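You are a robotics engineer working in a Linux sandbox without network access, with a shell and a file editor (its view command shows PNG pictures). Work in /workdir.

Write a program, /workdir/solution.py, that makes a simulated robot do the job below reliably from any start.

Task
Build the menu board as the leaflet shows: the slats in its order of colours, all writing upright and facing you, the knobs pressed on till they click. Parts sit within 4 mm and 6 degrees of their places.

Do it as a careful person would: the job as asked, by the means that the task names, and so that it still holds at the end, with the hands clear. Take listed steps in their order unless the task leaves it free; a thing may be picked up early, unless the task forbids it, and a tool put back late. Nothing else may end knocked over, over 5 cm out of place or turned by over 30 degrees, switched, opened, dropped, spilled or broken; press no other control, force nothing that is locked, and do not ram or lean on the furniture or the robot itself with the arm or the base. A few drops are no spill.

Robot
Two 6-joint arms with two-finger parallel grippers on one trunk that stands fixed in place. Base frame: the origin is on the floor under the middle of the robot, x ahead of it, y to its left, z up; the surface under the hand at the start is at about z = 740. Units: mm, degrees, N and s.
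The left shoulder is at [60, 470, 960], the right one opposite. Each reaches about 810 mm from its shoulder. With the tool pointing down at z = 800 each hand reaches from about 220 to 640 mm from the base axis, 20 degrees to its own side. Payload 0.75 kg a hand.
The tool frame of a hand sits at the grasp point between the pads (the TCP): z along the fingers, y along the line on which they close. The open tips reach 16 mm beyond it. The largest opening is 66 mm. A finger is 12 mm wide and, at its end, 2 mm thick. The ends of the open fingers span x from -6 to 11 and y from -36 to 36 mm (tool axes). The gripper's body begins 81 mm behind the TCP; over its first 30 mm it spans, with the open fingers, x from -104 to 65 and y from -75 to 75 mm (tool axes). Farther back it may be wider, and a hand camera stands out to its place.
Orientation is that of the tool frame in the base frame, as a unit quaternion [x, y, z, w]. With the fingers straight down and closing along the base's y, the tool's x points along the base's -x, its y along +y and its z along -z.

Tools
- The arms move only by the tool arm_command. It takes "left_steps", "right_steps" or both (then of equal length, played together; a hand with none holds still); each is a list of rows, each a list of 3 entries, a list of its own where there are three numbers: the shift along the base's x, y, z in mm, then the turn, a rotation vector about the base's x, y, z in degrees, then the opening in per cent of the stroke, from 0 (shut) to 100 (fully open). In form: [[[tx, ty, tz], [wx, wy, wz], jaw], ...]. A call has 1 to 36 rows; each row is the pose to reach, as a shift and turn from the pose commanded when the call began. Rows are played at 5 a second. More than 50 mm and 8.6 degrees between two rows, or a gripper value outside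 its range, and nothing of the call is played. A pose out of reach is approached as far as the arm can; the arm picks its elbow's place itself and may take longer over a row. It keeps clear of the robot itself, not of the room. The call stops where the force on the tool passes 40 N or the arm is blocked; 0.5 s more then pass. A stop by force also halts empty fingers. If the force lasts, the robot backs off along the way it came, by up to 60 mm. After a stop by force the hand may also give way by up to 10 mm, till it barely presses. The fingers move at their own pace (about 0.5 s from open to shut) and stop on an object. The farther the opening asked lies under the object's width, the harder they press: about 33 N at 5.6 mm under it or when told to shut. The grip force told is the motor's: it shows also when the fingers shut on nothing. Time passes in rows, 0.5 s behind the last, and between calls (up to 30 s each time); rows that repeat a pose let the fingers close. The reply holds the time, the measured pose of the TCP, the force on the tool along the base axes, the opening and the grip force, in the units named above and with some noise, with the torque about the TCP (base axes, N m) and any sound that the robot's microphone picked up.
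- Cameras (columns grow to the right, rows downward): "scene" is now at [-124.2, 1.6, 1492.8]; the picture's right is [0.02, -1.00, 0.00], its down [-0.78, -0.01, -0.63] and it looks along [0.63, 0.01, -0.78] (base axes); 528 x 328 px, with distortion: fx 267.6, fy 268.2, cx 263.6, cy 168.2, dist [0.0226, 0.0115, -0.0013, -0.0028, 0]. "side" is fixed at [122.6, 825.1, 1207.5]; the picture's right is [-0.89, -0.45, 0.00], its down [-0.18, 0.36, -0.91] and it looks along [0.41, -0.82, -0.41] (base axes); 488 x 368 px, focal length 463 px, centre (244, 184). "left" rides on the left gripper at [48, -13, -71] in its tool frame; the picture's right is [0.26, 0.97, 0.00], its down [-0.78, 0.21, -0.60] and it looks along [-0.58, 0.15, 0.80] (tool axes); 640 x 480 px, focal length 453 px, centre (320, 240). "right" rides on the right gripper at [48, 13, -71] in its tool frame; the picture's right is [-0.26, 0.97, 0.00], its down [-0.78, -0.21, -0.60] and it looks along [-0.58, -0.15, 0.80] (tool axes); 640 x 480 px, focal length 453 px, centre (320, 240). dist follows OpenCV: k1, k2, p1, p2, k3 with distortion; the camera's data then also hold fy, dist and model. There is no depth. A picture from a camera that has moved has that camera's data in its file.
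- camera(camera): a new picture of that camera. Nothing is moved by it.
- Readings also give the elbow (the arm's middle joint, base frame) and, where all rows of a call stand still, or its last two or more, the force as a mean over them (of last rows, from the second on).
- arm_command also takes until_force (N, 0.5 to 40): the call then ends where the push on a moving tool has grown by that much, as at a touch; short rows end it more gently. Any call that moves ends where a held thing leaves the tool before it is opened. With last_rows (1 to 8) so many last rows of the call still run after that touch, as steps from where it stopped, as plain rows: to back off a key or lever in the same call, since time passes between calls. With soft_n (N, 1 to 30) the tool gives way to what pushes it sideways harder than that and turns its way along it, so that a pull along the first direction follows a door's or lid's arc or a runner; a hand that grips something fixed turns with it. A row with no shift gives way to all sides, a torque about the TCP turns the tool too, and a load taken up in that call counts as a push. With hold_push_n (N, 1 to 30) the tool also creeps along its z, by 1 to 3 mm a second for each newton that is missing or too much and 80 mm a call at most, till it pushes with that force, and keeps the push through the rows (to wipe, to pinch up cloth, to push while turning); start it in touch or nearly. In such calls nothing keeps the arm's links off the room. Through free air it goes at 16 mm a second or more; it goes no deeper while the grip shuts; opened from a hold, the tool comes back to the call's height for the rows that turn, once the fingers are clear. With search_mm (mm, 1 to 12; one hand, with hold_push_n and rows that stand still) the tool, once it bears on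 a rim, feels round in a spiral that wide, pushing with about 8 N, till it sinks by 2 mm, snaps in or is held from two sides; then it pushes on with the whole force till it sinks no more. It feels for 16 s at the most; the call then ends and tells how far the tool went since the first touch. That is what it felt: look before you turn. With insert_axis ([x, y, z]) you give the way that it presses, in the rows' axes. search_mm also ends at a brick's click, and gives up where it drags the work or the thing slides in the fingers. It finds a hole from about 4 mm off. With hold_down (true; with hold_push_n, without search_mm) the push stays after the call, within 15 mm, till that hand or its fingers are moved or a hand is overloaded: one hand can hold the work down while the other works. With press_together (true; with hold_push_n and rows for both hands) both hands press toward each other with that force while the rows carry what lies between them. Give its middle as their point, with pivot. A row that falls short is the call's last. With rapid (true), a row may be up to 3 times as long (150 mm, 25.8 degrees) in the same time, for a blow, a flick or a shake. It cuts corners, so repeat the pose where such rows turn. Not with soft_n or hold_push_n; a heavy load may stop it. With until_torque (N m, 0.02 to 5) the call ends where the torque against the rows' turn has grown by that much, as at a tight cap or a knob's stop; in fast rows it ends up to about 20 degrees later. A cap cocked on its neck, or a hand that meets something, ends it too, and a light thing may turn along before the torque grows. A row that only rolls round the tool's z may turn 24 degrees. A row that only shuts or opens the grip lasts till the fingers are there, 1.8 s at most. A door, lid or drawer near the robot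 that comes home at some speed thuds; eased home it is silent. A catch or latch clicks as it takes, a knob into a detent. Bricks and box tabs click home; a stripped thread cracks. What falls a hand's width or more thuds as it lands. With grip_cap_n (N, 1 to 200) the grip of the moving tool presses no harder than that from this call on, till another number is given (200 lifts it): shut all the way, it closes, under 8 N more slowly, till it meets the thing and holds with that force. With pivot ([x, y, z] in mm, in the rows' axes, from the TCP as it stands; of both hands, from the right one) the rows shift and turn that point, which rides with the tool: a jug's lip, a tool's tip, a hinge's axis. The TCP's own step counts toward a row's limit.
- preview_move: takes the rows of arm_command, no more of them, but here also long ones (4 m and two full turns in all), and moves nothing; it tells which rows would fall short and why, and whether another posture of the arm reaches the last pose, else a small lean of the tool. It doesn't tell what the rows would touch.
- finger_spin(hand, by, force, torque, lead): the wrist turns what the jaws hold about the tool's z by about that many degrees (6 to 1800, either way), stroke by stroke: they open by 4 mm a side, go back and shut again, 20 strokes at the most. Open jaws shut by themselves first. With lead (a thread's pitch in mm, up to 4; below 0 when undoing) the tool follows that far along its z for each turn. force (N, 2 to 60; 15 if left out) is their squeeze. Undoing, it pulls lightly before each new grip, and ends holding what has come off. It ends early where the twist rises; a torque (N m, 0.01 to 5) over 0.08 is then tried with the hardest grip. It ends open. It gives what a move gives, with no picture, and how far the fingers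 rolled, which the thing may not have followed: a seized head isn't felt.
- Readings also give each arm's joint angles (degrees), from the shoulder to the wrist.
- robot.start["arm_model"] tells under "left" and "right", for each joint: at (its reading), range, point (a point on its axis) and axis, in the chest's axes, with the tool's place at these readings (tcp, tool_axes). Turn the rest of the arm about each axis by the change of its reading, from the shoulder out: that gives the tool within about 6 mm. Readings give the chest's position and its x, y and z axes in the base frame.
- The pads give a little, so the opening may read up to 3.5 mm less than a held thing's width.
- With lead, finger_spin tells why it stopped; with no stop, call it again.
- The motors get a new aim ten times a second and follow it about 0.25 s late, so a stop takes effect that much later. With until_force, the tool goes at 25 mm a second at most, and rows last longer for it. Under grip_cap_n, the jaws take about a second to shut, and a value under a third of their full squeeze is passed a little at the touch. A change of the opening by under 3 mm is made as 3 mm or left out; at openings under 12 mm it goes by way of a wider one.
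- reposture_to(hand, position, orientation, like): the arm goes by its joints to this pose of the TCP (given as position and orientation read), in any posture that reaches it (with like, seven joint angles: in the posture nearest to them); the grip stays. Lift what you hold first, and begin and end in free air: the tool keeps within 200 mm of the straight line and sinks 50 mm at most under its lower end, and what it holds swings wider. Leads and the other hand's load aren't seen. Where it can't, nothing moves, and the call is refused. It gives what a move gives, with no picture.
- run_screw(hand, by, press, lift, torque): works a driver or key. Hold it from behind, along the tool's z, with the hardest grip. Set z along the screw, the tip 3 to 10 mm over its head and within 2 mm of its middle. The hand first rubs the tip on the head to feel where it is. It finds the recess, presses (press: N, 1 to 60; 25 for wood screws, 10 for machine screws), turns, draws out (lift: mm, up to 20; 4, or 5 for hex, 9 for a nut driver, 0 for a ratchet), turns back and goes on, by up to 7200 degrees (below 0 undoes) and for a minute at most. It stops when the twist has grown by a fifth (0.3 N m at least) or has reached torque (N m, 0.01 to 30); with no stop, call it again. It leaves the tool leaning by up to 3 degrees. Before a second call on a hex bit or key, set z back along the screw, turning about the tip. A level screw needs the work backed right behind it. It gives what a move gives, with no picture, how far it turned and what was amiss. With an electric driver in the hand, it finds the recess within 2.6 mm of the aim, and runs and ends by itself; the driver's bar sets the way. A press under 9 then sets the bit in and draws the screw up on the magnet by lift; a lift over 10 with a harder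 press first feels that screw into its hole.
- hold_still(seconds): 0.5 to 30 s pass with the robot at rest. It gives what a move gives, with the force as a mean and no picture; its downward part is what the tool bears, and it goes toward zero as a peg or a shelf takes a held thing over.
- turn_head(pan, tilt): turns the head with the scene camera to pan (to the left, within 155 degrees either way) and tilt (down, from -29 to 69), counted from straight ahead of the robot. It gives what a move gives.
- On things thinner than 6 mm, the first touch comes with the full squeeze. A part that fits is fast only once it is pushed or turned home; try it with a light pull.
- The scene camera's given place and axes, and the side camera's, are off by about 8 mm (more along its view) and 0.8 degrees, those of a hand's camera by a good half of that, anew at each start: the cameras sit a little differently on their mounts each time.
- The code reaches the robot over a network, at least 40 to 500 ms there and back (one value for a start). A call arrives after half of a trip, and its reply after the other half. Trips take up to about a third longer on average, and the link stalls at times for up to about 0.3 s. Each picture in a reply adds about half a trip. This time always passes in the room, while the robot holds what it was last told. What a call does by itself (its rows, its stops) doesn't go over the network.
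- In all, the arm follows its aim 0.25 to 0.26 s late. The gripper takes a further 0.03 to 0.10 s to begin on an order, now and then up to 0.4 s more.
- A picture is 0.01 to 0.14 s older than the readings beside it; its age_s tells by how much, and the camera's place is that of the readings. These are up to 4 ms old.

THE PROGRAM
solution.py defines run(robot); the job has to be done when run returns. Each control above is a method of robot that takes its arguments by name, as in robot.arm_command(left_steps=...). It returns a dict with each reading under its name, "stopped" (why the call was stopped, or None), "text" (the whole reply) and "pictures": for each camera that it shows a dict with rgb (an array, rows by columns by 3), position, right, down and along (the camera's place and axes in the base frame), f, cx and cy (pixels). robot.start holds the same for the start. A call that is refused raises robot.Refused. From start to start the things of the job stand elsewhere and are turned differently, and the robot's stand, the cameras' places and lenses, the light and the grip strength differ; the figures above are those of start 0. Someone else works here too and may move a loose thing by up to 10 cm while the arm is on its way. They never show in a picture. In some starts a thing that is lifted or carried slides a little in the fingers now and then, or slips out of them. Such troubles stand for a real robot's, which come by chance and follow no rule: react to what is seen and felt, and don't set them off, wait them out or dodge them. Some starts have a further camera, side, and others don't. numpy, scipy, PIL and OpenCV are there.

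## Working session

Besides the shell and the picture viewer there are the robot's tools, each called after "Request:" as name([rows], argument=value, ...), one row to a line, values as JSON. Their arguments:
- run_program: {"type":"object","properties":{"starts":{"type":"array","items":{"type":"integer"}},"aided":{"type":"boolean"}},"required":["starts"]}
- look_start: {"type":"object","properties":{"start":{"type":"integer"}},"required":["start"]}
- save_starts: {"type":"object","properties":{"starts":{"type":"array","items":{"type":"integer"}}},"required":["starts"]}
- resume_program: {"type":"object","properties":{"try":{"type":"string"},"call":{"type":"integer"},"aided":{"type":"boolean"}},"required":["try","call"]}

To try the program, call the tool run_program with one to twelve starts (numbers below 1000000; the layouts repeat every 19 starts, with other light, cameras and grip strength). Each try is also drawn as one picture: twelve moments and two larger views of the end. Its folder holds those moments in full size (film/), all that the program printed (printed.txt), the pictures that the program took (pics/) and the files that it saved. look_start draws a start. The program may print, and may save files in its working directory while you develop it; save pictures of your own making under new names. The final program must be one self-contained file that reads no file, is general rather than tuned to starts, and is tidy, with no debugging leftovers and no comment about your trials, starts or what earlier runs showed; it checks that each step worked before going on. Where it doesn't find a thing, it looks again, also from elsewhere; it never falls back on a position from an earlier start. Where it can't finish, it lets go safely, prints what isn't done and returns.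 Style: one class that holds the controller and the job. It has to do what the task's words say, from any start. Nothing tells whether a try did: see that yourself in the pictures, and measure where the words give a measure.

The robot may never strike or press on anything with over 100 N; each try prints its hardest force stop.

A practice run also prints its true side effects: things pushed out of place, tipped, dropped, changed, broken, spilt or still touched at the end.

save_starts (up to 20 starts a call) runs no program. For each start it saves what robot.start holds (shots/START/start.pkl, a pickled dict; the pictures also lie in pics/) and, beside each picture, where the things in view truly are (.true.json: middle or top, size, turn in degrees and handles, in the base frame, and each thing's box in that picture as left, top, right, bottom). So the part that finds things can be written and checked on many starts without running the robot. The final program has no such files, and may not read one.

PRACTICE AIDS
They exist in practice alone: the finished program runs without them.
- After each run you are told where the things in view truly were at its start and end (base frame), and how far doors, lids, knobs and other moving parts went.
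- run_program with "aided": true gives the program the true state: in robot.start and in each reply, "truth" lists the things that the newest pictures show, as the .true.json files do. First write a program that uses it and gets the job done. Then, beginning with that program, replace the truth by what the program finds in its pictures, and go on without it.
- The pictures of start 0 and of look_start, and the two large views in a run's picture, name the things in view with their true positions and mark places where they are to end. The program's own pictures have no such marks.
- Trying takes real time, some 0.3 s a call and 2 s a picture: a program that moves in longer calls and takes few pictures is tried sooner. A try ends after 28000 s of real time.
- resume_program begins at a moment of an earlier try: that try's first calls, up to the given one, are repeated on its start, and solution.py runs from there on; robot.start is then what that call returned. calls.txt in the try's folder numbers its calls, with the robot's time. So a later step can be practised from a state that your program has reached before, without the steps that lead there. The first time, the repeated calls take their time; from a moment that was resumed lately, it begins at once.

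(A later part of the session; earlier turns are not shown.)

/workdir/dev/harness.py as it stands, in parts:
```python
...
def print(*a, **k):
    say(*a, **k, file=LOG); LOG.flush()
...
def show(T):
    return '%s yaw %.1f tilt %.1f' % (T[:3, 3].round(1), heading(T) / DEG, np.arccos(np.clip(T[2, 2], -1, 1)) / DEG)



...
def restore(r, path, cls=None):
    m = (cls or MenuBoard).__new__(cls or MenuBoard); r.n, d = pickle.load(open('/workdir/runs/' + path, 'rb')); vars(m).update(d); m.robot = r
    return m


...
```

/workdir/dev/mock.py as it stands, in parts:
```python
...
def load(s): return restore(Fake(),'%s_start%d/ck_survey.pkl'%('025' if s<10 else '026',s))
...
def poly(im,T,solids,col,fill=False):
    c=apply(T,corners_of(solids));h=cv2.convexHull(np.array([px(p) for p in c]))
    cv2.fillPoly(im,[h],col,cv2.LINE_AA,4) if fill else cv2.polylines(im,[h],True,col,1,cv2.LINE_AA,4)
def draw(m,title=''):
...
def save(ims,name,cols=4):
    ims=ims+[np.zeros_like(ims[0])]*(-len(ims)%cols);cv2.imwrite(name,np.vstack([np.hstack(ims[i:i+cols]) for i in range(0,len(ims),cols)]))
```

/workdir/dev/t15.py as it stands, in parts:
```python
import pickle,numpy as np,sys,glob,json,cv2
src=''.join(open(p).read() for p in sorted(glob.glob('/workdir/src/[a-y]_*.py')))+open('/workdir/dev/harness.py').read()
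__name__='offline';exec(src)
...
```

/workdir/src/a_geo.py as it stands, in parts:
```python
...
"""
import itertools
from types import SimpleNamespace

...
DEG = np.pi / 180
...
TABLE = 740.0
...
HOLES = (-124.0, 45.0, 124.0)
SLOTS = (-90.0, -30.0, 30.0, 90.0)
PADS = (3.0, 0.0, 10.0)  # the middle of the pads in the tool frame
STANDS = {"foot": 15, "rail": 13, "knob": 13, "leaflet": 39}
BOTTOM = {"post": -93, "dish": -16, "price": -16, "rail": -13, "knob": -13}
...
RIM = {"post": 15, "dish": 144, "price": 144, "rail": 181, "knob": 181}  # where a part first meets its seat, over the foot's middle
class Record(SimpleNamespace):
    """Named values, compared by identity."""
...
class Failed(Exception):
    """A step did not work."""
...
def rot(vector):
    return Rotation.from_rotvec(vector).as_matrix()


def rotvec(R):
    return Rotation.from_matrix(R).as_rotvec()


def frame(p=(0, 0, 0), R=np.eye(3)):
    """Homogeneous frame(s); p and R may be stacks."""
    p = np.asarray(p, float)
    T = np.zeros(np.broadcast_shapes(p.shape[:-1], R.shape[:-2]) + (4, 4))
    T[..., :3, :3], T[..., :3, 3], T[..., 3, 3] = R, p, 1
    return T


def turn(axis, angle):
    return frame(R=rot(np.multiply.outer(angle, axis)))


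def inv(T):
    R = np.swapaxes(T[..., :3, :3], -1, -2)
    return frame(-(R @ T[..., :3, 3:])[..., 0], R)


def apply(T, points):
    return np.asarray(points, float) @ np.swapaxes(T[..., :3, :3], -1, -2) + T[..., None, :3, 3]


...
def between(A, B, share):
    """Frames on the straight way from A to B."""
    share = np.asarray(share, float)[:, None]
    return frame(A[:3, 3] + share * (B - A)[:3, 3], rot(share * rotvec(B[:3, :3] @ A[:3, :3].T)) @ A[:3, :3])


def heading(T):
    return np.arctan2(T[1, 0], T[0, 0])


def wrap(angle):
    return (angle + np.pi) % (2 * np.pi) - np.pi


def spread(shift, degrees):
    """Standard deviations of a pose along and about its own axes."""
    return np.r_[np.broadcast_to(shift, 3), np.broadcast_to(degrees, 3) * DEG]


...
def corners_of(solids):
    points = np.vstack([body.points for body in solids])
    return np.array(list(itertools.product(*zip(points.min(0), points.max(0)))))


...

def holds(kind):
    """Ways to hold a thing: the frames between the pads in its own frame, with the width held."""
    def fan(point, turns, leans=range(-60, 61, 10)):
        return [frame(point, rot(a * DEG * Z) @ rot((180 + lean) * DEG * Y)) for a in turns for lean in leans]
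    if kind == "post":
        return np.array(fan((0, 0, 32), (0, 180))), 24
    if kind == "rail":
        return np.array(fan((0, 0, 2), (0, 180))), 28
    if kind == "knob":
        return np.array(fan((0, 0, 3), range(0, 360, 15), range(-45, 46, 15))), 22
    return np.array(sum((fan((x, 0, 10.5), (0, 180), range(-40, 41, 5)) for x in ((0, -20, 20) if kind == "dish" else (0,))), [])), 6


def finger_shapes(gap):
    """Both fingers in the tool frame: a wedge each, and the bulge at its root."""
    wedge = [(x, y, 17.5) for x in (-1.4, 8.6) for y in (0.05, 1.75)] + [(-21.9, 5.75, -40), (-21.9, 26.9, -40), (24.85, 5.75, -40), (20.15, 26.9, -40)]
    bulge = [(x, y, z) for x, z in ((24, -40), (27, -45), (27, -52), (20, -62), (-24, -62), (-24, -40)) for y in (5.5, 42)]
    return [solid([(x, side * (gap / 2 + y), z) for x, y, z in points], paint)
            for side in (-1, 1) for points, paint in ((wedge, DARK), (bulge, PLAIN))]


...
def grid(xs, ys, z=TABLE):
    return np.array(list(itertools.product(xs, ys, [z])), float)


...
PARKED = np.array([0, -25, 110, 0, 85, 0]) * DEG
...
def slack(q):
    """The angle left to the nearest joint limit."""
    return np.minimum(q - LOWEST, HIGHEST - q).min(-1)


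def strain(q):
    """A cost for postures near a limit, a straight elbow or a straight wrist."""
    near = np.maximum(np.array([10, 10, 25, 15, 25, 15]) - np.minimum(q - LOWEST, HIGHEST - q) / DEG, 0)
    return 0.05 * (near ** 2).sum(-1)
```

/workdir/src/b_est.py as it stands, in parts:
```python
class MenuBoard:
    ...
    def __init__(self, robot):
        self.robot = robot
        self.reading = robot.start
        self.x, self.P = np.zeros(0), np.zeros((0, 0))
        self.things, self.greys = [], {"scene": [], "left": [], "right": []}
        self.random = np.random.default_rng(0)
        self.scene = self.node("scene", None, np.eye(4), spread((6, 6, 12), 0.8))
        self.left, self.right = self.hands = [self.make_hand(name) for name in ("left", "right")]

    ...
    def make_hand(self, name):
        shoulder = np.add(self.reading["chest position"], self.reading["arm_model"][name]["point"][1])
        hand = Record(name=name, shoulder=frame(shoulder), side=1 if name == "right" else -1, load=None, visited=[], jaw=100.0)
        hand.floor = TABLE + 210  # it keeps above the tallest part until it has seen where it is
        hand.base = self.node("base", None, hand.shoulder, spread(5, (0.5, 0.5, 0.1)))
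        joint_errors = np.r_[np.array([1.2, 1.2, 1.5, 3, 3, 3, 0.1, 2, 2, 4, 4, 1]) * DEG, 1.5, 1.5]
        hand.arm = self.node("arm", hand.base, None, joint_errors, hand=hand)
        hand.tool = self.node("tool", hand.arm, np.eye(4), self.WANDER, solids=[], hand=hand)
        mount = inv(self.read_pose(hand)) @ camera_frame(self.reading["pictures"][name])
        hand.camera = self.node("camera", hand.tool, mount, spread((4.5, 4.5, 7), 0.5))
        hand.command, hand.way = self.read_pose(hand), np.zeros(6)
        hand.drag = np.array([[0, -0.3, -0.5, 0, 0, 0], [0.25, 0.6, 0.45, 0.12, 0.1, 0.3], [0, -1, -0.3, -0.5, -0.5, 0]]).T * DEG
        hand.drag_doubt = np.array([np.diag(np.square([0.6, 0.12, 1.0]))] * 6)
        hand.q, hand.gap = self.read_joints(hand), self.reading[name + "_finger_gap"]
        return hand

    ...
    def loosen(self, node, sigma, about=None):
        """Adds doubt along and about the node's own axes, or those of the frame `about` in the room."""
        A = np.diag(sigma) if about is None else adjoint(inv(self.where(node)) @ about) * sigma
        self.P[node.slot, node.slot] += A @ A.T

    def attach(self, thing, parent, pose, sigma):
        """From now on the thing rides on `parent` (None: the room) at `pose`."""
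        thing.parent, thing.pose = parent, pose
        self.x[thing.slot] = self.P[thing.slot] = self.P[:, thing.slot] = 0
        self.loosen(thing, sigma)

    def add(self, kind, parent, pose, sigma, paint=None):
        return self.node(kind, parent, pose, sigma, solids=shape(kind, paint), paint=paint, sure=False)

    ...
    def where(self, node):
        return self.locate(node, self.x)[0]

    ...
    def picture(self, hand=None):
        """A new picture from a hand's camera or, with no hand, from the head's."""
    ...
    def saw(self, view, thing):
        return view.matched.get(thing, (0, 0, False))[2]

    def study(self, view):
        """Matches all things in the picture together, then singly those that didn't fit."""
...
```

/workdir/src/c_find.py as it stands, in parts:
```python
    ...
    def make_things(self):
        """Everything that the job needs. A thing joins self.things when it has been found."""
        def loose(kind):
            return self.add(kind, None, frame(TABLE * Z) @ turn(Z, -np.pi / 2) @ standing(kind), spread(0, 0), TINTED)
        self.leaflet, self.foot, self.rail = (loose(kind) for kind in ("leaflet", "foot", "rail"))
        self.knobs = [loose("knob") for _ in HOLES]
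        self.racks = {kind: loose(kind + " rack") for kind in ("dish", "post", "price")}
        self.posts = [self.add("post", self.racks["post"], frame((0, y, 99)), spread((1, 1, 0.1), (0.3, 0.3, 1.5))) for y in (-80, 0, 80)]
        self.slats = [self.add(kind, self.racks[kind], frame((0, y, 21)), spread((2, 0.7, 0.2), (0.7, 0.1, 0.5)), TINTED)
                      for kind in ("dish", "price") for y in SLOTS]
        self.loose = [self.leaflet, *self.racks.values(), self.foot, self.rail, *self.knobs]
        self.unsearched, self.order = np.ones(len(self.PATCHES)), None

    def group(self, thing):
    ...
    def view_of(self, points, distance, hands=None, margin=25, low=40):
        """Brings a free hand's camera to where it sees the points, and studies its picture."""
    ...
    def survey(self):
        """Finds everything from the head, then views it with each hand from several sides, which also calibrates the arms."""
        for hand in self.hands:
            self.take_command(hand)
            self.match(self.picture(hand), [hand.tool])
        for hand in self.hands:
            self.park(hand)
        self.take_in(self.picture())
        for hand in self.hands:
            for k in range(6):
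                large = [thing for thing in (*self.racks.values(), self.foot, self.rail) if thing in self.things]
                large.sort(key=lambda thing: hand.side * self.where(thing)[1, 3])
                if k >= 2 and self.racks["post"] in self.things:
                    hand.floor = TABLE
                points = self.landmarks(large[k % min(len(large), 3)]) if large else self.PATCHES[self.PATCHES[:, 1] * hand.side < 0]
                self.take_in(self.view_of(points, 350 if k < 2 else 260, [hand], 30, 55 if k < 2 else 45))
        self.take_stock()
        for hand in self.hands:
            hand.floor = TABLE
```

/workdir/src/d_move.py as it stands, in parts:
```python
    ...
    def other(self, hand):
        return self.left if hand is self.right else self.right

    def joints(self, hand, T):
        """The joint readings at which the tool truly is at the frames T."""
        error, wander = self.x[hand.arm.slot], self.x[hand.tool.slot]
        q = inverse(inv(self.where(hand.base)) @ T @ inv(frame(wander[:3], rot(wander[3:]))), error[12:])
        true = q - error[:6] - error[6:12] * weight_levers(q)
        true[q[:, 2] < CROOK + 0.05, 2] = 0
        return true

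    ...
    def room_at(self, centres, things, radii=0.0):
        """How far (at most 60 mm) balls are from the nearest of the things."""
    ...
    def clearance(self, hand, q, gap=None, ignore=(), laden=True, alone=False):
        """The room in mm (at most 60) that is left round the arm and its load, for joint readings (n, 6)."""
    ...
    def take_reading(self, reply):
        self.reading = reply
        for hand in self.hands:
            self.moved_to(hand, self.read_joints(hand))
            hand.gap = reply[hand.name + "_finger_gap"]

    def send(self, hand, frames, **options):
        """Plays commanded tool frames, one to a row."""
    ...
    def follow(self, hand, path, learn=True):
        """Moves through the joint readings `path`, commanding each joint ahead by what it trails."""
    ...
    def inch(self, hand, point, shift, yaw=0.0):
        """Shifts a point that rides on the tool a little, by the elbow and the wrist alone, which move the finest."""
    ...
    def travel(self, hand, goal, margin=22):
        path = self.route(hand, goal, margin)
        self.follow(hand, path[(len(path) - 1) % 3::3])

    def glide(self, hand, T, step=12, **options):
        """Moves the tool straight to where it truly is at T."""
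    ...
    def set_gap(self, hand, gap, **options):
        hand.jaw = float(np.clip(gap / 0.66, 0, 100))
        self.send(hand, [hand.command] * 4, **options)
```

```bash
cd /workdir; python3 - <<'E'
p='src/a_geo.py';s=open(p).read()
s=s.replace("import itertools\nfrom types","import collections\nimport contextlib\nimport itertools\nfrom types")
s=s.replace('''PADS = (3.0, 0.0, 10.0)  # the middle of the pads in the tool frame
''','''PADS, TIPS = (3.0, 0.0, 10.0), (3.6, 0.0, 17.5)  # the middle of the pads and of the fingertips in the tool frame
''')
old=s[s.index("def holds(kind):"):s.index("def finger_shapes")]
new='''def fan(point, turns, leans):
    """Frames at a point that look down, turned about the vertical and leant about their y (degrees)."""
    return np.array([frame(point, rot(a * DEG * Z) @ rot((180 + lean) * DEG * Y)) for a in turns for lean in leans])


def holds(kind):
    """Ways to hold a thing: the frames between the pads in its own frame, a cost for each, and the width held."""
    if kind == "post":
        pads = fan((0, 0, 32), (0, 90, 180, 270), range(-60, 61, 10))
        return pads, 20 * np.abs(pads[:, 0, 1]), 24
    if kind == "knob":
        return fan((0, 0, 3), range(0, 360, 15), range(-45, 46, 15)), 0, 22
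    if kind == "rail":
        pads = np.vstack([fan((x, 0, 2), (0, 180), range(-60, 61, 10)) for x in (0, -15, 15)])
        return pads, 2 * np.abs(pads[:, 0, 3]), 28
    pads = np.vstack([fan((x, 0, 10.5), (0, 180), range(-40, 41, 5)) for x in ((0, -20, 20) if kind == "dish" else (0,))])
    return pads, 0.2 * np.abs(pads[:, 0, 3]), 6


def on_table(x, y, yaw, height):
    return frame(np.stack(np.broadcast_arrays(x, y, TABLE + height), -1)) @ turn(Z, yaw)


def wheeled(pose, end, drive, spin):
    """The foot's x, y and yaw after the held end has moved it as friction allows: along itself, or round a point past its middle."""
    x, y, yaw = pose
    ahead, back = drive - 65 * end, 65 * end
    return x + ahead * np.cos(yaw) + back * np.cos(yaw + spin), y + ahead * np.sin(yaw) + back * np.sin(yaw + spin), yaw + spin


'''
s=s.replace(old,new);open(p,'w').write(s)
E
cat > src/e_hand.py <<'E'

    # ------------------------------------------------------------ handling

    def look(self, hand=None):
        return self.study(self.picture(hand))

    def park(self, hand):
        if np.abs(hand.q - PARKED).max() > 6 * DEG:
            self.travel(hand, PARKED)

    def way_to_move(self, thing, goals, entry):
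        """The best plan, or None, to take the thing to one of the frames `goals`, which it enters from `entry` mm above."""
        pads, price, width = holds(thing.kind)
        start, grips, slat = self.where(thing), pads @ frame(np.negative(PADS)), thing in self.slats
        heights = np.linspace(entry + (55 if slat else 30), 0, 24 if slat else 4)
        needed = heights > entry - 32 if slat else heights >= 0
        options = []
        for hand in self.hands:
            over = self.joints(hand, (frame(np.outer(heights[needed][[0, -1]], Z))[:, None, None] @ goals[:, None] @ grips).reshape(-1, 4, 4))
            over = over.reshape(2, len(goals), -1, 6)
            for skew in (0, -4, 4, -8, 8) if thing.kind != "post" else (0,):
                takes = start @ pads @ turn(X, skew * DEG) @ frame(np.negative(PADS))
                q = np.array([self.joints(hand, frame(lift * Z) @ takes) for lift in (0, 45)])
                cost = (strain(q).sum(0) + strain(over).sum(0)) / 4 + 3 * abs(skew) + 50 * (1 + grips[:, 2, 2]) + price
                options += [(cost[k, i], hand, k, i, takes[i], q[:, i]) for k, i in np.argwhere(np.minimum(slack(q).min(0), slack(over).min(0)) > 2 * DEG)]
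        best, at_goal, at_start = None, {}, {}
        for cost, hand, k, i, take, q in sorted(options, key=lambda option: option[0])[:600]:
            if best and cost > best.cost:
                break
            if q.tobytes() not in at_start:
                at_start[q.tobytes()] = self.clearance(hand, q, width + 18, laden=False, alone=True).min()
            room_at_start = at_start[q.tobytes()]
            if room_at_start > 2.5 and (hand, k, i) not in at_goal:
                column = self.joints(hand, frame(np.outer(heights, Z)) @ goals[k] @ grips[i])
                room = self.clearance(hand, column, width + 9, [thing], laden=False, alone=True)
                at_goal[hand, k, i] = np.minimum.accumulate(np.where(slack(column) > 0, room, 0))
            if room_at_start > 2.5 and at_goal[hand, k, i][needed][-1] > 3:
                low = heights[at_goal[hand, k, i] > 3][-1]
                cost += 0.5 * low + 1.5 * max(7 - room_at_start, 0)
                if not best or cost < best.cost:
                    best = Record(cost=cost, thing=thing, hand=hand, goal=goals[k], grip=grips[i], take=inv(start) @ take,
                                  width=width, entry=entry, top=heights[0], low=low)
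        return best

    def close_on(self, hand, thing, grip, width, opening):
        """Brings the open hand down on the thing, looking on the way, and shuts it."""
        self.park(self.other(hand))
        self.set_gap(hand, opening)
        hover = 85 if thing.kind == "post" else 55
        self.travel(hand, self.joints(hand, (frame(hover * Z) @ self.where(thing) @ grip)[None])[0], 15)
        self.loosen(thing, spread((1.5, 1.5, 0), (0, 0, 0.7)))
        for height in (hover - 28, 11):
            if not self.saw(self.look(hand), thing):
                raise Failed(f"the {thing.kind} isn't where it was")
            self.glide(hand, frame(height * Z) @ self.where(thing) @ grip)
        self.glide(hand, self.where(thing) @ grip, learn=thing is not self.foot)
        self.set_gap(hand, 0)
        if not -3.5 < hand.gap - width < 2:
            raise Failed(f"the fingers missed the {thing.kind}")

    def take(self, plan):
        """Closes the hand on the thing and lifts it."""
        hand, thing = plan.hand, plan.thing
        self.close_on(hand, thing, plan.take, plan.width, plan.width + 18)
        tool = self.where(hand.tool)
        self.attach(thing, hand.tool, self.squared(inv(tool) @ self.where(thing), plan.grip), spread(0.2, 0.2))
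        self.loosen(thing, spread((1, 0.2, 1), (0.2, 1, 0.3)), tool @ frame(PADS))
        hand.load = thing
        self.glide(hand, frame(45 * Z) @ tool, learn=False)
        self.check_load(hand)

    @staticmethod
    def squared(pose, grip):
        """The pose in the hand that a thing at `pose` takes once the flat pads have centred it."""
        error = frame(np.negative(PADS)) @ pose @ grip @ frame(PADS)
        return frame(PADS) @ frame(error[:3, 3] * (1, 0, 1), rot(rotvec(error[:3, :3]) * Y)) @ frame(np.negative(PADS)) @ inv(grip)

    def check_load(self, hand):
        """Looks how the thing sits in the fingers now."""
        view = self.picture(hand)
        for slide, pivot in ((0.4, 0.7), (3, 4), (7, 10)):
            self.loosen(hand.load, spread((slide, 0.05, slide), (0.05, pivot, 0.05)), self.where(hand.tool) @ frame(PADS))
            if self.saw(self.study(view), hand.load):
                return
        raise Failed(f"the {hand.load.kind} isn't seen in the hand")

    def carry_to(self, hand, T):
        """The tool's frame that brings its load to T."""
        return T @ inv(self.where(hand.load)) @ self.where(hand.tool)

    def feel_way(self, hand, goal, entry, aside):
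        """Sinks the load in small steps, kept over its seat; tells whether it went past the rim."""
        thing, bottom = hand.load, frame(BOTTOM[hand.load.kind] * Z)
        rim = (goal @ bottom)[:3, 3] + (*aside, entry)
        ordered = (self.where(thing) @ bottom)[2, 3] - rim[2]
        for _ in range(16):
            T = self.where(thing) @ bottom
            error = T[:3, 3] - rim
            if error[2] < -3.5 or (ordered < -6 and error[2] < -2.2):
                return True
            if ordered < -7:
                break
            step = 0.6 if 1 < error[2] < 4.5 and np.hypot(*error[:2]) > 0.7 else 2.2
            yaw = 0.0 if thing.kind == "knob" else wrap(heading(goal) - heading(T))
            self.inch(hand, T[:3, 3], (*(-0.65 * error[:2]), -step), 0.6 * yaw)
            ordered = min(ordered, max(error[2], 0) + 2) - step if error[2] > 1.5 else ordered - step
        return False

    def seat(self, plan, place):
        """Brings the load over its place on the foot and lowers it in, trying a little aside where it meets the rim."""
        hand, thing = plan.hand, plan.thing

        def over(height):
            return self.carry_to(hand, frame(height * Z) @ self.where(self.foot) @ place)
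        self.travel(hand, self.joints(hand, over(plan.top)[None])[0], 15)
        self.check_load(hand)
        for attempt in range(14):
            if thing in self.slats and attempt == 0:
                self.glide(hand, over(plan.entry + 43))
            self.glide(hand, over(plan.entry + 16))
            self.check_load(hand)
            self.glide(hand, over(plan.entry + 8))
            aside = self.where(self.foot)[:2, :2] @ (0.6 * np.sqrt(attempt) * np.array([1.3 * np.cos(2.6 * attempt), 0.8 * np.sin(2.6 * attempt)]))
            if self.feel_way(hand, self.where(self.foot) @ place, plan.entry, aside):
                self.check_load(hand)
                T = inv(self.where(self.foot) @ place) @ self.where(thing)
                if T[2, 2] > np.cos(2.5 * DEG) and T[2, 3] < plan.entry - 1.5:
                    self.glide(hand, over(plan.low or -3), step=5, learn=False)
                    return
            self.glide(hand, frame(22 * Z) @ self.where(hand.tool), learn=False)
            self.check_load(hand)
        raise Failed(f"the {thing.kind} doesn't go in")

    def let_go(self, plan, parent, pose, sigma):
        hand = plan.hand
        self.set_gap(hand, plan.width + 9)
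        self.attach(hand.load, parent, pose, sigma)
        hand.load = None
        self.glide(hand, frame(max(plan.top - plan.low, 80 if plan.thing.kind == "post" else 45) * Z) @ self.where(hand.tool), learn=False)

    def sight(self, thing, hand):
        """Looks at a thing from where the hand is, then from elsewhere; tells whether it was seen where it is thought to be."""
        if self.saw(self.look(hand), thing):
            return True
        return any(self.saw(self.view_of(apply(self.where(thing), corners_of(thing.solids)), 200, low=25), thing) for _ in range(2))

    def fit(self, plan):
        """Takes a part to its place on the foot, and sees that it sits there."""
        thing, place = plan.thing, inv(self.where(self.foot)) @ plan.goal
        self.take(plan)
        self.seat(plan, place)
        self.let_go(plan, self.foot, place, spread((0.6, 0.5, 3), (0.3, 0.7, 1.5 if thing.kind == "post" else 0.2)))
        if not self.sight(thing, plan.hand) or np.abs(self.x[thing.slot][:3]).max() > 3:
            raise Failed(f"the {thing.kind} doesn't sit in its place")
        self.attach(thing, self.foot, place, spread((0.5, 0.4, 0.2), (0.15, 0.15, 1.5 if thing.kind == "post" else 0.2)))
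        self.fitted.append(thing)

    def lay_aside(self, plan):
        """Takes a part to a free spot of the table."""
        hand, thing = plan.hand, plan.thing
        self.take(plan)
        self.travel(hand, self.joints(hand, self.carry_to(hand, frame(plan.top * Z) @ plan.goal)[None])[0], 15)
        self.check_load(hand)
        for height in (10, -2):
            self.glide(hand, self.carry_to(hand, frame(height * Z) @ plan.goal), step=5, learn=height > 0)
        T = self.where(thing)
        self.let_go(plan, None, on_table(T[0, 3], T[1, 3], heading(T), STANDS[thing.kind]), spread((3, 3, 0.1), (0.05, 0.05, 2 * (thing is self.rail))))
        if not self.sight(thing, hand):
            raise Failed(f"the {thing.kind} isn't where it was put")

    def press(self, knob):
        """Pushes on a knob with shut fingertips, harder step by step, till it clicks."""
        pads = fan((0, 0, 12.6), range(0, 360, 15), range(-40, 41, 10))
        corner = np.c_[TIPS[0] - 5 * np.sign(pads[:, 2, 0].round(3)), np.tile(TIPS[1:], (len(pads), 1))]
        tools, options = pads @ frame(-corner), []
        for hand in self.hands:
            q = np.array([self.joints(hand, frame(height * Z) @ self.where(knob) @ tools) for height in (-10, 40)])
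            free = (slack(q).min(0) > 2 * DEG) & (self.clearance(hand, q[1], 0, alone=True) > 15)
            options += [(strain(q[:, i]).mean() + 150 * (1 + tools[i, 2, 2]), hand, tools[i], corner[i]) for i in np.flatnonzero(free)]
        if not options:
            raise Failed("no hand can press the knob")
        _, hand, tool, tip = min(options, key=lambda option: option[0])
        self.park(self.other(hand))
        self.set_gap(hand, 0)
        self.travel(hand, self.joints(hand, (frame(35 * Z) @ self.where(knob) @ tool)[None])[0], 15)
        self.look(hand)
        for height in (10, 1):
            self.glide(hand, frame(height * Z) @ self.where(knob) @ tool, step=5, learn=height > 5)
        touch, commands, self.heard = self.where(hand.tool), [], ""
        while not self.heard and len(commands) < 16 and np.linalg.norm(self.reading[hand.name + "_ft_force"]) < 37:
            now = self.where(hand.tool)
            error = (apply(now, [tip]) - apply(touch, [tip]))[0]
            commands.append(hand.command)
            about = frame(apply(hand.command, [tip])[0])
            self.send(hand, [frame((-0.8 * error[0], -0.8 * error[1], -4)) @ about @ frame(R=rot(0.6 * rotvec(touch[:3, :3] @ now[:3, :3].T))) @ inv(about) @ hand.command] * 3)
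            print("   press", len(commands), error, self.reading[hand.name + "_ft_force"], self.heard)
        self.send(hand, commands[::-1])
        self.glide(hand, frame(40 * Z) @ touch, learn=False)
        knob.clicked = bool(self.heard)
        if not knob.clicked:
            raise Failed("a knob didn't click")
E
cat > src/f_foot.py <<'E'

    # ------------------------------------------------------------ the foot

    FLOOR = grid(range(0, 1000, 5), range(-700, 700, 5), TABLE + 10)
    FOOTPRINT = grid(np.linspace(-150, 150, 16), np.linspace(-45, 45, 6), 0)

    @staticmethod
    def least(room, points):
        """The least value of a map over FLOOR under each stack of points."""
        cells = ((points[..., :2] - (0, -700)) / 5).round().astype(int).clip(0, (199, 279))
        return room.reshape(200, 280)[cells[..., 0], cells[..., 1]].min(-1)

    def drags(self):
        """Yields ways to drag the foot to where it faces the robot, cheapest first, as lists of steps."""
        T, small = self.where(self.foot), [self.rail, *self.knobs]
        fixed = np.minimum(self.room_at(self.FLOOR, [thing for thing in self.things if thing not in (self.foot, *small)]), self.FLOOR[:, 0] - 180)
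        maps = [fixed] + [self.room_at(self.FLOOR, [thing]) for thing in small]
        margins = [min(14, self.least(room, apply(T, self.FOOTPRINT)) - 1) for room in maps]
        pinches = [Record(hand=hand, end=end, grip=pads @ frame(np.negative(TIPS)), cost=9 + 2 * (pads[2, 2] > -0.999))
                   for hand in self.hands for end in (-1, 1) for pads in fan((140.35 * end, 0, 6.5), (90, -90), (-8, 0, 8))]
        waves, seen = collections.defaultdict(dict), set()

        def queue(cost, before, pose, pinch):
            key = (pose[0] // 20, pose[1] // 20, round(pose[2] / (2.5 * DEG)) % 144, pinch)
            if key not in seen:
                waves[cost].setdefault(key, Record(pose=pose, pinch=pinch, before=before, swept=before.swept if before else (), paid=False))
        queue(0, None, (T[0, 3], T[1, 3], heading(T)), None)
        while waves:
            cost = min(waves)
            wave = collections.defaultdict(list)
            for key, step in waves.pop(cost).items():
                if key not in seen:
                    wave[step.pinch].append((key, step))
            for key, step in wave.pop("site", ()):
                seen.add(key)
                way = [step.before]
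                while way[0].before:
                    way.insert(0, way[0].before)
                yield way
            for key, step in wave.pop(None, ()):
                seen.add(key)
                x, y, yaw = step.pose
                if abs(wrap(yaw + np.pi / 2)) < 3.5 * DEG and x > self.front + 10:
                    queue(cost + 1 + int(((x - 380) / (25 if x > 380 else 40)) ** 2 + ((y + 5) / 25) ** 2), step, step.pose, "site")
                for pinch in pinches:
                    queue(cost + pinch.cost, step, step.pose, pinch)
            for pinch, members in wave.items():
                seen.update(key for key, _ in members)
                poses, before = (np.array(values) for values in zip(*((step.pose, step.before.pose) for _, step in members)))
                frames = on_table(*poses.T, 15)
                points = np.concatenate([apply(frames, self.FOOTPRINT), apply(on_table(*(poses + before).T / 2, 15), self.FOOTPRINT)], 1)
                blocked = np.array([self.least(room, points) < margin for room, margin in zip(maps, margins)])
                q = self.joints(pinch.hand, frames @ pinch.grip)
                leap = np.abs(q - self.joints(pinch.hand, on_table(*before.T, 15) @ pinch.grip)).max(1)
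                free = np.flatnonzero(~blocked[0] & (slack(q) > 5 * DEG) & (leap < 1) & (poses[:, 0] > self.front))
                for i in free[self.clearance(pinch.hand, q[free], 27, [self.foot, *small], alone=True) > 9] if len(free) else ():
                    step = members[i][1]
                    hit = tuple(thing for thing, touched in zip(small, blocked[1:, i]) if touched and thing not in step.swept)
                    step.swept, then, yaw = step.swept + hit, cost + 1 + 12 * len(hit), step.pose[2]
                    spins = [round(yaw / (15 * DEG) + way) * 15 * DEG - yaw for way in (-0.6, 0.6)]
                    for drive, spin in ((-25, 0), (25, 0), (0, spins[0]), (0, spins[1])):
                        queue(then, step, wheeled(step.pose, pinch.end, drive, spin), pinch)
                    queue(then, step, step.pose, None)

    def track_foot(self, hand, held):
        """Looks where the pinched foot has got to."""
        T = self.where(hand.tool) @ inv(held)
        self.attach(self.foot, None, on_table(T[0, 3], T[1, 3], heading(T), 15), spread(0, 0))
        self.loosen(self.foot, spread((2, 2, 0.5), (0.3, 0.3, 3)), self.where(self.foot) @ frame(held[:3, 3]))
        if not self.saw(self.look(hand), self.foot) or hand.gap < 14:
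            raise Failed("the foot doesn't follow the hand")

    def drag(self, way):
        """Pinches the wall between the foot's end and its hole, and goes along the way as far as this pinch does."""
        pinch = way[1].pinch
        hand, poses = pinch.hand, [step.pose for step in itertools.takewhile(lambda step: step.pinch, way[2:])]
        self.close_on(hand, self.foot, pinch.grip, 19.3, 27)
        held = inv(self.where(self.foot)) @ self.where(hand.tool)

        def go(poses):
            tools = np.concatenate([self.where(hand.tool)[None], on_table(*np.transpose(poses), 15) @ held])
            self.follow(hand, self.joints(hand, np.vstack([between(a, b, np.arange(1, 7) / 6) for a, b in zip(tools, tools[1:])])), learn=False)
            self.track_foot(hand, held)
            print("   drag", np.array(poses[-1]) / (1, 1, DEG), show(self.where(self.foot)), self.reading[hand.name + "_ft_force"])
        for first in range(0, len(poses), 4):
            go(poses[first:first + 4])
        aim = poses[-1]
        for _ in range(3):
            miss = wrap(poses[-1][2] - heading(self.where(self.foot)))
            if 1.4 * DEG < abs(miss) < 12 * DEG:
                aim = wheeled(aim, pinch.end, 0, miss)
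                go([aim])
        self.glide(hand, self.where(self.foot) @ held, learn=False)
        self.set_gap(hand, 27)
        self.glide(hand, frame(50 * Z) @ self.where(hand.tool), learn=False)
        self.loosen(self.foot, spread((1.5, 1.5, 0), (0, 0, 1)))
        if not self.sight(self.foot, hand):
            raise Failed("the foot isn't where it was left")

    # ------------------------------------------------------------ the job

    def steps(self):
        """For each part in the leaflet's order: the things that will do, and the frames on the foot that they may take."""
        steps = [(self.posts, frame((x, 0, 88)) @ turn(Z, (0, np.pi))) for x in HOLES]
        for (level, paint), (kind, x) in itertools.product(enumerate(self.order), (("dish", -39.5), ("price", 84.5))):
            steps.append(([slat for slat in self.slats if (slat.kind, slat.paint) == (kind, paint)], frame([(x, 0, 31 + 32 * level)])))
        return steps + [([self.rail], frame([(0, 0, 157)]))] + [(self.knobs, frame((x, 0, 183)) @ turn(Z, np.arange(8) * np.pi / 4)) for x in HOLES]

    def way_to_fit(self, things, places):
        """The best plan, or None, to fit one of these things."""
        entry = RIM[things[0].kind] - BOTTOM[things[0].kind] - places[0, 2, 3]
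        plans = (self.way_to_move(thing, self.where(self.foot) @ places, entry) for thing in things if thing.parent is not self.foot)
        return min(filter(None, plans), key=lambda plan: plan.cost, default=None)

    @contextlib.contextmanager
    def in_thought(self):
        """What is rearranged within this is put back afterwards."""
        x, P, places = self.x.copy(), self.P.copy(), [(thing, thing.parent, thing.pose) for thing in self.things]
        try:
            yield
        finally:
            self.x, self.P = x, P
            for thing, parent, pose in places:
                thing.parent, thing.pose = parent, pose

    def rehearse(self, site, only=None):
        """The parts that couldn't be fitted with the foot at `site`; with `only`, no other part is tried."""
        stuck = []
        with self.in_thought():
            self.attach(self.foot, None, on_table(*site, 15), spread(0, 0))
            for things, places in self.steps()[len(self.fitted):]:
                if only in things:
                    return [] if self.way_to_fit([only], places) else [only]
                plan = None if only else self.way_to_fit(things, places)
                thing = plan.thing if plan else next(thing for thing in things if thing.parent is not self.foot)
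                stuck += [] if plan else [thing]
                self.attach(thing, self.foot, places[0], spread(0, 0))
        return stuck

    def way_to_clear(self, thing, way):
        """A plan, or None, to lay a part off the foot's way, on a spot from which it can be fitted later."""
        x, y = self.FLOOR.T[:2]
        room = np.minimum(self.room_at(self.FLOOR, [other for other in self.things if other is not thing]), np.minimum(x - self.front, 520 - np.abs(y)) + 18)
        with self.in_thought():
            for step in way:
                self.attach(self.foot, None, on_table(*step.pose, 15), spread(0, 0))
                room = np.minimum(room, self.room_at(self.FLOOR, [self.foot]) - 10)
        long = thing is self.rail
        spots = np.array(list(itertools.product(range(230, 620, 15), range(-510, 511, 15), np.arange(0, 360, 15 if long else 360) * DEG)))
        frames = on_table(*spots.T, STANDS[thing.kind])
        room = self.least(room, apply(frames, grid(range(-140, 141, 20), (-14, 14), 0) if long else grid((-11, 11), (-11, 11), 0)))
        reach = cdist(spots[:, :2], [hand.shoulder[:2, 3] for hand in self.hands]).min(1)
        cost = np.where(room > 16, np.abs(reach - 400) / 8 - np.minimum(room, 45), np.inf)
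        for _ in range(60):
            k = cost.argmin()
            if np.isinf(cost[k]):
                break
            cost[(np.linalg.norm(spots[:, :2] - spots[k, :2], axis=1) < 40) & (np.abs(wrap(spots[:, 2] - spots[k, 2])) < 20 * DEG)] = np.inf
            plan = self.way_to_move(thing, frames[k] @ turn(Z, np.arange(1 if long else 8) * np.pi / 4), 0)
            with self.in_thought():
                self.attach(thing, None, frames[k], spread(0, 0))
                if plan and not self.rehearse(way[-1].pose, thing):
                    return plan
        return None

    def next_move(self):
        """What brings the foot nearer to a site where the board can be built: an action with its plan, or None once it is there."""
        for way in itertools.islice(self.drags(), 25):
            stuck = self.rehearse(way[-1].pose)
            in_way = list(dict.fromkeys([*way[-1].swept, *stuck]))
            print("  way", len(way), np.array(way[-1].pose) / (1, 1, DEG), "strokes", sum(not s.pinch for s in way) - 1, [t.kind for t in way[-1].swept], [t.kind for t in stuck])
            if not in_way:
                return (self.drag, way) if len(way) > 1 else None
            if all(thing.kind in ("rail", "knob") for thing in in_way):
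                plan = next(filter(None, (self.way_to_clear(thing, way) for thing in in_way)), None)
                if plan:
                    return self.lay_aside, plan
        raise Failed("no site for the foot")
E
python3 - <<'E'
p='/workdir/src/c_find.py';s=open(p).read()
s=s.replace('''        self.unsearched, self.order = np.ones(len(self.PATCHES)), None
''','''        self.unsearched, self.order, self.fitted = np.ones(len(self.PATCHES)), None, []
''')
s=s.replace('''        for hand in self.hands:
            hand.floor = TABLE''','''        for hand in self.hands:
            hand.floor = TABLE
        self.front = min(apply(self.where(thing), corners_of(thing.solids))[:, 0].min() for thing in self.loose)  # the table reaches at least this near
''') if 0 else s+'''
        self.front = min(apply(self.where(thing), corners_of(thing.solids))[:, 0].min() for thing in self.loose)  # the table reaches at least this near
'''
open(p,'w').write(s.replace("hand.floor = TABLE\n\n        self.front","hand.floor = TABLE\n        self.front"))
p='/workdir/src/d_move.py';s=open(p).read()
s=s.replace('''        self.reading = reply
''','''        self.reading = reply
        self.heard += "".join(sound for sound in ("snap", "click") if sound in reply["text"])
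''');open(p,'w').write(s)
p='/workdir/src/b_est.py';s=open(p).read()
s=s.replace("        self.reading = robot.start\n","        self.reading, self.heard = robot.start, \"\"\n");open(p,'w').write(s)
p='/workdir/dev/harness.py';s=open(p).read()
s=s.replace("vars(m).update(d); m.robot = r\n","""vars(m).update(d); m.robot = r
    if not hasattr(m, 'fitted'): m.fitted = []; m.heard = ''; m.front = min(apply(m.where(t), corners_of(t.solids))[:, 0].min() for t in m.loose)
""");open(p,'w').write(s)
E
tail -5 src/c_find.py
cat > dev/t27.py <<'E'
exec(open('mock.py').read())
ims=[]
for s in map(int,sys.argv[2:]):
    m=load(s);print('LAYOUT',s,'front %.0f'%m.front);t0=time.time();im=draw(m,str(s))
    try:
      for it in range(12):
        mv=m.next_move()
        if not mv: break
        f,p=mv
        if f.__name__=='drag':
            poses=[st.pose for st in itertools.takewhile(lambda st: st.pinch,p[2:])];print('   drag',p[1].pinch.hand.name,len(poses),np.array(poses[-1])/(1,1,DEG))
            for q in poses: poly(im,on_table(*q,15),m.foot.solids,(120,180,230))
            poly(im,on_table(*q,15),m.foot.solids,(0,60,140))
            m.attach(m.foot,None,on_table(*(np.array(poses[-1])+np.random.normal(0,1,3)*(2,2,.8*DEG)),15),spread(0,0))
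        else:
            print('   aside',p.thing.kind,p.hand.name,'cost %.0f'%p.cost,show(p.goal),show(p.grip));m.attach(p.thing,None,p.goal,spread(0,0));poly(im,p.goal,p.thing.solids,(255,0,255))
    except Failed as e: print('FAILED',e)
    poly(im,m.where(m.foot),m.foot.solids,(0,0,255));ims.append(im);print('   time %.0f'%(time.time()-t0),flush=True)
    save(ims,sys.argv[1],5)
E
cd dev; (timeout 560 python3 t27.py /tmp/a.png 0 1 2 3 4 5 6 7 8 9 > /tmp/o1 2>&1 & timeout 560 python3 t27.py /tmp/b.png 10 11 12 13 14 15 16 17 18 >/tmp/o2 2>&1; wait); cat /tmp/o1 /tmp/o2 | cut -c1-170
```

```text
                self.take_in(self.view_of(points, 350 if k < 2 else 260, [hand], 30, 55 if k < 2 else 45))
        self.take_stock()
        for hand in self.hands:
            hand.floor = TABLE
        self.front = min(apply(self.where(thing), corners_of(thing.solids))[:, 0].min() for thing in self.loose)  # the table reaches at least this near
LAYOUT 0 front 299
  way 28 [384.06   8.69 -90.  ] strokes 2 ['rail', 'knob'] ['rail']
   aside rail right cost 2 [ 470. -465.  753.] yaw 0.0 tilt 0.0 [ 1.2  0.  12.4] yaw 180.0 tilt 170.0
  way 28 [384.62   8.15 -90.  ] strokes 2 ['knob'] []
   aside knob left cost 2 [455. 435. 753.] yaw 90.0 tilt 0.0 [ 0.3  0.  13.4] yaw 180.0 tilt 165.0
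  way 27 [455.28 -21.31 -90.  ] strokes 1 [] []
   drag right 24 [455.28 -21.31 -90.  ]
  way 1 [453.62 -22.98 -90.07] strokes 0 [] []
   time 31
LAYOUT 1 front 222
  way 4 [489.47 -10.52 -90.  ] strokes 1 [] []
   drag left 1 [489.47 -10.52 -90.  ]
  way 1 [491.85 -11.27 -90.26] strokes 0 [] []
   time 8
LAYOUT 2 front 269
  way 24 [446.75  39.64 -90.  ] strokes 2 ['knob', 'knob', 'rail'] ['knob']
   aside knob left cost 13 [455. 450. 753.] yaw 45.0 tilt 0.0 [-2.1 -1.2 13.2] yaw -150.0 tilt 150.0
  way 24 [446.75  39.64 -90.  ] strokes 2 ['knob', 'rail'] []
   aside knob right cost 0 [ 320. -195.  753.] yaw 0.0 tilt 0.0 [ 3.  0. 13.] yaw 180.0 tilt 180.0
  way 24 [446.75  39.64 -90.  ] strokes 2 ['rail'] []
   aside rail right cost 4 [ 365. -345.  753.] yaw 75.0 tilt 0.0 [-4.7  0.  11.3] yaw -0.0 tilt 170.0
  way 24 [446.75  39.64 -90.  ] strokes 2 [] []
   drag right 11 [414.77 -11.89 -15.  ]
  way 11 [447.65  33.48 -90.  ] strokes 1 [] []
   drag left 8 [447.65  33.48 -90.  ]
  way 1 [444.46  34.13 -89.91] strokes 0 [] []
   time 66
LAYOUT 3 front 269
  way 19 [421.5  15.5 -90. ] strokes 2 ['rail'] ['rail']
   aside rail left cost 0 [455. 480. 753.] yaw 0.0 tilt 0.0 [ 3.  0. 12.] yaw 180.0 tilt 180.0
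  way 19 [421.5  15.5 -90. ] strokes 2 [] []
   drag left 12 [454.    24.21 -60.  ]
  way 6 [489.89   6.94 -90.  ] strokes 1 [] ['post', 'knob']
  way 7 [456.24  27.51 -90.  ] strokes 2 [] ['knob']
   aside knob right cost 2 [ 335. -105.  753.] yaw 0.0 tilt 0.0 [ 0.   0.3 13.4] yaw -90.0 tilt 165.0
  way 6 [489.89   6.94 -90.  ] strokes 1 [] ['post']
  way 7 [456.24  27.51 -90.  ] strokes 2 [] []
   drag left 1 [473.07  29.73 -75.  ]
  way 4 [459.83  27.13 -90.  ] strokes 1 [] ['post']
  way 5 [459.83  52.13 -90.  ] strokes 1 [] ['post']
  way 5 [495.23   7.04 -90.  ] strokes 1 [] ['post']
  way 4 [495.23  32.04 -90.  ] strokes 1 [] ['post']
  way 17 [425.79  18.9  -90.  ] strokes 2 [] []
   drag left 11 [442.62  21.12 -75.  ]
  way 4 [423.4   19.05 -90.  ] strokes 1 [] []
   drag right 1 [423.4   19.05 -90.  ]
  way 1 [420.76  21.16 -89.93] strokes 0 [] []
   time 59
LAYOUT 4 front 290
  way 22 [387.78   3.43 270.  ] strokes 3 ['rail', 'knob'] ['rail']
   aside rail right cost 0 [ 470. -465.  753.] yaw 0.0 tilt 0.0 [ 3.  0. 12.] yaw 180.0 tilt 180.0
  way 22 [387.78   3.43 270.  ] strokes 3 ['knob'] []
   aside knob left cost 0 [455. 420. 753.] yaw 0.0 tilt 0.0 [ 3.  0. 13.] yaw 180.0 tilt 180.0
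  way 22 [387.78   3.43 270.  ] strokes 3 [] []
   drag left 10 [416.91  13.53 195.  ]
  way 10 [386.57   5.94 -90.  ] strokes 2 [] []
   drag right 2 [ 432.53  -13.1  -135.  ]
  way 6 [385.32   9.28 -90.  ] strokes 1 [] []
   drag left 3 [385.32   9.28 -90.  ]
  way 1 [384.26   8.54 -89.39] strokes 0 [] []
   time 56
LAYOUT 5 front 208
  way 35 [413.99   3.95 -90.  ] strokes 2 ['rail'] []
   aside rail right cost 0 [ 455. -420.  753.] yaw 0.0 tilt 0.0 [ 3.  0. 12.] yaw 180.0 tilt 180.0
  way 35 [413.99   3.95 -90.  ] strokes 2 [] []
   drag right 7 [408.37  40.55   0.  ]
  way 16 [463.08 -11.29 -90.  ] strokes 1 [] []
   drag left 13 [463.08 -11.29 -90.  ]
  way 1 [461.9   -9.28 -89.9 ] strokes 0 [] []
   time 36
LAYOUT 6 front 248
  way 5 [470.19 -14.95 -90.  ] strokes 1 [] []
   drag left 2 [470.19 -14.95 -90.  ]
  way 1 [473.15 -11.4  -90.84] strokes 0 [] []
   time 9
LAYOUT 7 front 278
  way 35 [436.08  35.71 -90.  ] strokes 2 ['rail'] ['knob']
   aside rail left cost 0 [455. 465. 753.] yaw 0.0 tilt 0.0 [ 3.  0. 12.] yaw 180.0 tilt 180.0
  way 35 [436.08  35.71 -90.  ] strokes 2 [] ['knob']
  way 35 [386.26  29.94 -90.  ] strokes 3 [] []
   drag right 24 [394.97  14.86 -30.  ]
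  way 8 [456.14  24.3  -90.  ] strokes 1 [] ['knob']
   aside knob right cost 0 [ 320. -165.  753.] yaw 0.0 tilt 0.0 [ 3.  0. 13.] yaw 180.0 tilt 180.0
  way 8 [456.14  24.3  -90.  ] strokes 1 [] []
   drag left 5 [456.14  24.3  -90.  ]
  way 1 [456.4   26.59 -89.19] strokes 0 [] []
   time 64
LAYOUT 8 front 317
  way 7 [442.03  -2.74 -90.  ] strokes 1 [] []
   drag right 4 [442.03  -2.74 -90.  ]
  way 1 [441.7   -1.41 -88.93] strokes 0 [] []
   time 8
LAYOUT 9 front 238
  way 37 [328.13 -39.78 -90.  ] strokes 2 ['rail'] ['rail']
   aside rail left cost 0 [455. 405. 753.] yaw 0.0 tilt 0.0 [ 3.  0. 12.] yaw 180.0 tilt 180.0
  way 30 [365.29 -25.26 -90.  ] strokes 2 ['knob'] []
   aside knob left cost 0 [455. 480. 753.] yaw 0.0 tilt 0.0 [-0. -3. 13.] yaw 90.0 tilt 180.0
  way 30 [365.29 -25.26 -90.  ] strokes 2 [] []
   drag right 21 [423.75 -27.87 -45.  ]
  way 7 [360.4  -33.29 -90.  ] strokes 1 [] []
   drag right 4 [360.4  -33.29 -90.  ]
  way 1 [361.4  -36.22 -90.69] strokes 0 [] []
   time 66
LAYOUT 10 front 308
  way 34 [344.4  16.4 -90. ] strokes 3 ['rail'] []
   aside rail left cost 2 [485. 480. 753.] yaw 0.0 tilt 0.0 [ 4.7  0.  11.3] yaw 180.0 tilt 170.0
  way 31 [350.64  31.41 -90.  ] strokes 3 [] []
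   drag right 5 [ 488.4   -41.85 -210.  ]
  way 27 [343.6   15.98 270.  ] strokes 2 [] []
   drag left 17 [399.89   8.48 210.  ]
  way 9 [343.35  18.94 -90.  ] strokes 1 [] []
   drag left 6 [343.35  18.94 -90.  ]
  way 1 [345.86  18.63 -90.67] strokes 0 [] []
   time 54
LAYOUT 11 front 211
  way 5 [453.91  15.83 -90.  ] strokes 1 [] []
   drag right 2 [453.91  15.83 -90.  ]
  way 1 [456.37  13.07 -89.85] strokes 0 [] []
   time 8
LAYOUT 12 front 230
  way 24 [364.82 -22.72 -90.  ] strokes 2 ['rail'] ['rail']
   aside rail left cost 0 [455. 420. 753.] yaw 165.0 tilt 0.0 [-3.  0. 12.] yaw -0.0 tilt 180.0
  way 24 [364.82 -22.72 -90.  ] strokes 2 [] []
   drag right 13 [427.58 -39.37 -30.  ]
  way 9 [367.48 -22.9  -90.  ] strokes 1 [] []
   drag right 6 [367.48 -22.9  -90.  ]
  way 1 [369.47 -19.56 -89.08] strokes 0 [] []
   time 29
LAYOUT 13 front 239
  way 11 [436.75  53.31 -90.  ] strokes 2 [] ['post']
  way 10 [436.75  78.31 -90.  ] strokes 2 [] ['post']
  way 15 [403.1   48.88 -90.  ] strokes 3 [] []
   drag right 2 [ 482.71   59.27 -135.  ]
  way 7 [438.9   54.62 -90.  ] strokes 1 [] ['post']
  way 6 [438.9   79.62 -90.  ] strokes 1 [] ['post']
  way 11 [405.25  50.19 -90.  ] strokes 2 [] []
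   drag left 5 [422.08  52.41 -75.  ]
  way 4 [404.35  49.48 -90.  ] strokes 1 [] []
   drag right 1 [404.35  49.48 -90.  ]
  way 1 [404.25  46.19 -90.46] strokes 0 [] []
   time 45
LAYOUT 14 front 201
  way 4 [437.95   1.38 -90.  ] strokes 1 [] []
   drag left 1 [437.95   1.38 -90.  ]
  way 1 [438.61   0.01 -89.87] strokes 0 [] []
   time 6
LAYOUT 15 front 226
  way 12 [382.64 -79.36 -90.  ] strokes 2 [] ['rail']
  way 13 [284.24 -43.29 -90.  ] strokes 1 ['knob'] ['rail']
   aside knob right cost 7 [260. 180. 753.] yaw 90.0 tilt 0.0 [-7.6  0.  10.2] yaw -0.0 tilt 150.0
  way 13 [284.24 -43.29 -90.  ] strokes 1 [] ['rail']
  way 14 [265.27 -22.49 -90.  ] strokes 1 [] ['rail']
  way 12 [284.24 -68.29 -90.  ] strokes 1 [] ['rail']
  way 13 [265.27 -47.49 -90.  ] strokes 1 [] ['rail']
  way 12 [271.74 -71.64 -90.  ] strokes 1 [] ['rail']
  way 11 [284.24 -93.29 -90.  ] strokes 1 [] ['rail']
  way 11 [278.21 -95.78 -90.  ] strokes 1 [] ['rail']
  way 12 [382.64 -79.36 -90.  ] strokes 2 [] ['rail']
  way 19 [309.24 -86.59 -90.  ] strokes 1 [] ['rail']
  way 14 [348.86 -67.52 -90.  ] strokes 1 ['knob'] ['rail']
   aside knob right cost 2 [260. 120. 753.] yaw 90.0 tilt 0.0 [ 0.3  0.  13.4] yaw 180.0 tilt 165.0
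  way 14 [348.86 -67.52 -90.  ] strokes 1 [] ['rail']
  way 11 [309.09 -71.06 -90.  ] strokes 1 [] ['rail']
  way 13 [328.5  -71.91 -90.  ] strokes 1 [] ['rail']
  way 12 [320.74 -80.88 -90.  ] strokes 1 [] ['rail']
  way 12 [284.24 -68.29 -90.  ] strokes 1 [] ['rail']
  way 13 [361.36 -89.17 -90.  ] strokes 1 [] ['rail']
  way 13 [348.86 -92.52 -90.  ] strokes 1 [] ['rail']
  way 10 [309.09 -96.06 -90.  ] strokes 1 [] ['rail']
  way 12 [271.74 -71.64 -90.  ] strokes 1 [] ['rail']
  way 11 [ 327.21 -105.02  -90.  ] strokes 1 [] ['rail']
  way 12 [380.56 -77.79 -90.  ] strokes 2 [] ['rail']
  way 11 [284.24 -93.29 -90.  ] strokes 1 [] ['rail']
  way 11 [407.48 -82.13 -90.  ] strokes 2 [] ['rail']
  way 11 [278.21 -95.78 -90.  ] strokes 1 [] ['rail']
  way 12 [ 361.36 -114.17  -90.  ] strokes 1 [] ['rail']
  way 9 [ 315.56 -120.2   -90.  ] strokes 1 [] ['rail']
  way 12 [ 348.86 -117.52  -90.  ] strokes 1 [] ['rail']
  way 13 [392.21 -87.61 -90.  ] strokes 2 [] ['rail']
  way 13 [284.24 -43.29 -90.  ] strokes 1 ['knob'] ['rail']
   aside knob left cost 0 [440. 345. 753.] yaw 0.0 tilt 0.0 [ 3.  0. 13.] yaw 180.0 tilt 180.0
  way 14 [348.86 -67.52 -90.  ] strokes 1 [] ['rail']
  way 11 [309.09 -71.06 -90.  ] strokes 1 [] ['rail']
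  way 13 [284.24 -43.29 -90.  ] strokes 1 [] ['rail']
  way 13 [328.5  -71.91 -90.  ] strokes 1 [] ['rail']
  way 12 [278.91 -56.73 -90.  ] strokes 1 [] ['rail']
  way 14 [265.97  -8.43 -90.  ] strokes 1 [] ['rail']
  way 12 [320.74 -80.88 -90.  ] strokes 1 [] ['rail']
  way 12 [284.24 -68.29 -90.  ] strokes 1 [] ['rail']
  way 13 [361.36 -89.17 -90.  ] strokes 1 [] ['rail']
  way 13 [348.86 -92.52 -90.  ] strokes 1 [] ['rail']
  way 10 [309.09 -96.06 -90.  ] strokes 1 [] ['rail']
  way 12 [271.74 -71.64 -90.  ] strokes 1 [] ['rail']
  way 11 [ 327.21 -105.02  -90.  ] strokes 1 [] ['rail']
  way 12 [380.56 -77.79 -90.  ] strokes 2 [] ['rail']
  way 11 [284.24 -93.29 -90.  ] strokes 1 [] ['rail']
  way 11 [407.48 -82.13 -90.  ] strokes 2 [] ['rail']
  way 11 [278.21 -95.78 -90.  ] strokes 1 [] ['rail']
  way 12 [ 361.36 -114.17  -90.  ] strokes 1 [] ['rail']
  way 9 [ 315.56 -120.2   -90.  ] strokes 1 [] ['rail']
  way 12 [ 348.86 -117.52  -90.  ] strokes 1 [] ['rail']
  way 13 [392.21 -87.61 -90.  ] strokes 2 [] ['rail']
  way 10 [ 339.71 -126.67  -90.  ] strokes 1 [] ['rail']
  way 11 [ 380.56 -102.79  -90.  ] strokes 2 [] ['rail']
  way 10 [ 290.71 -117.44  -90.  ] strokes 1 [] ['rail']
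  way 12 [431.63 -88.6  -90.  ] strokes 2 [] ['rail']
FAILED no site for the foot
   time 366
LAYOUT 16 front 276
  way 4 [527.26  -3.92 -90.  ] strokes 1 [] ['post', 'rail']
  way 5 [524.18  20.89 -90.  ] strokes 1 [] ['post']
  way 7 [509.64  -7.36 -90.  ] strokes 2 [] ['post', 'rail']
  way 8 [509.64  17.64 -90.  ] strokes 2 [] ['post']
  way 4 [543.28  -2.93 -90.  ] strokes 1 [] ['post', 'rail']
  way 22 [337.53  21.62 -90.  ] strokes 2 ['rail'] ['rail']
   aside rail left cost 0 [455. 450. 753.] yaw 0.0 tilt 0.0 [ 3.  0. 12.] yaw 180.0 tilt 180.0
  way 22 [337.53  21.62 -90.  ] strokes 2 [] []
   drag left 13 [383.49  65.66 -45.  ]
  way 9 [318.54  13.19 -90.  ] strokes 1 [] []
   drag right 6 [318.54  13.19 -90.  ]
  way 1 [317.51  12.79 -90.27] strokes 0 [] []
   time 43
LAYOUT 17 front 290
```

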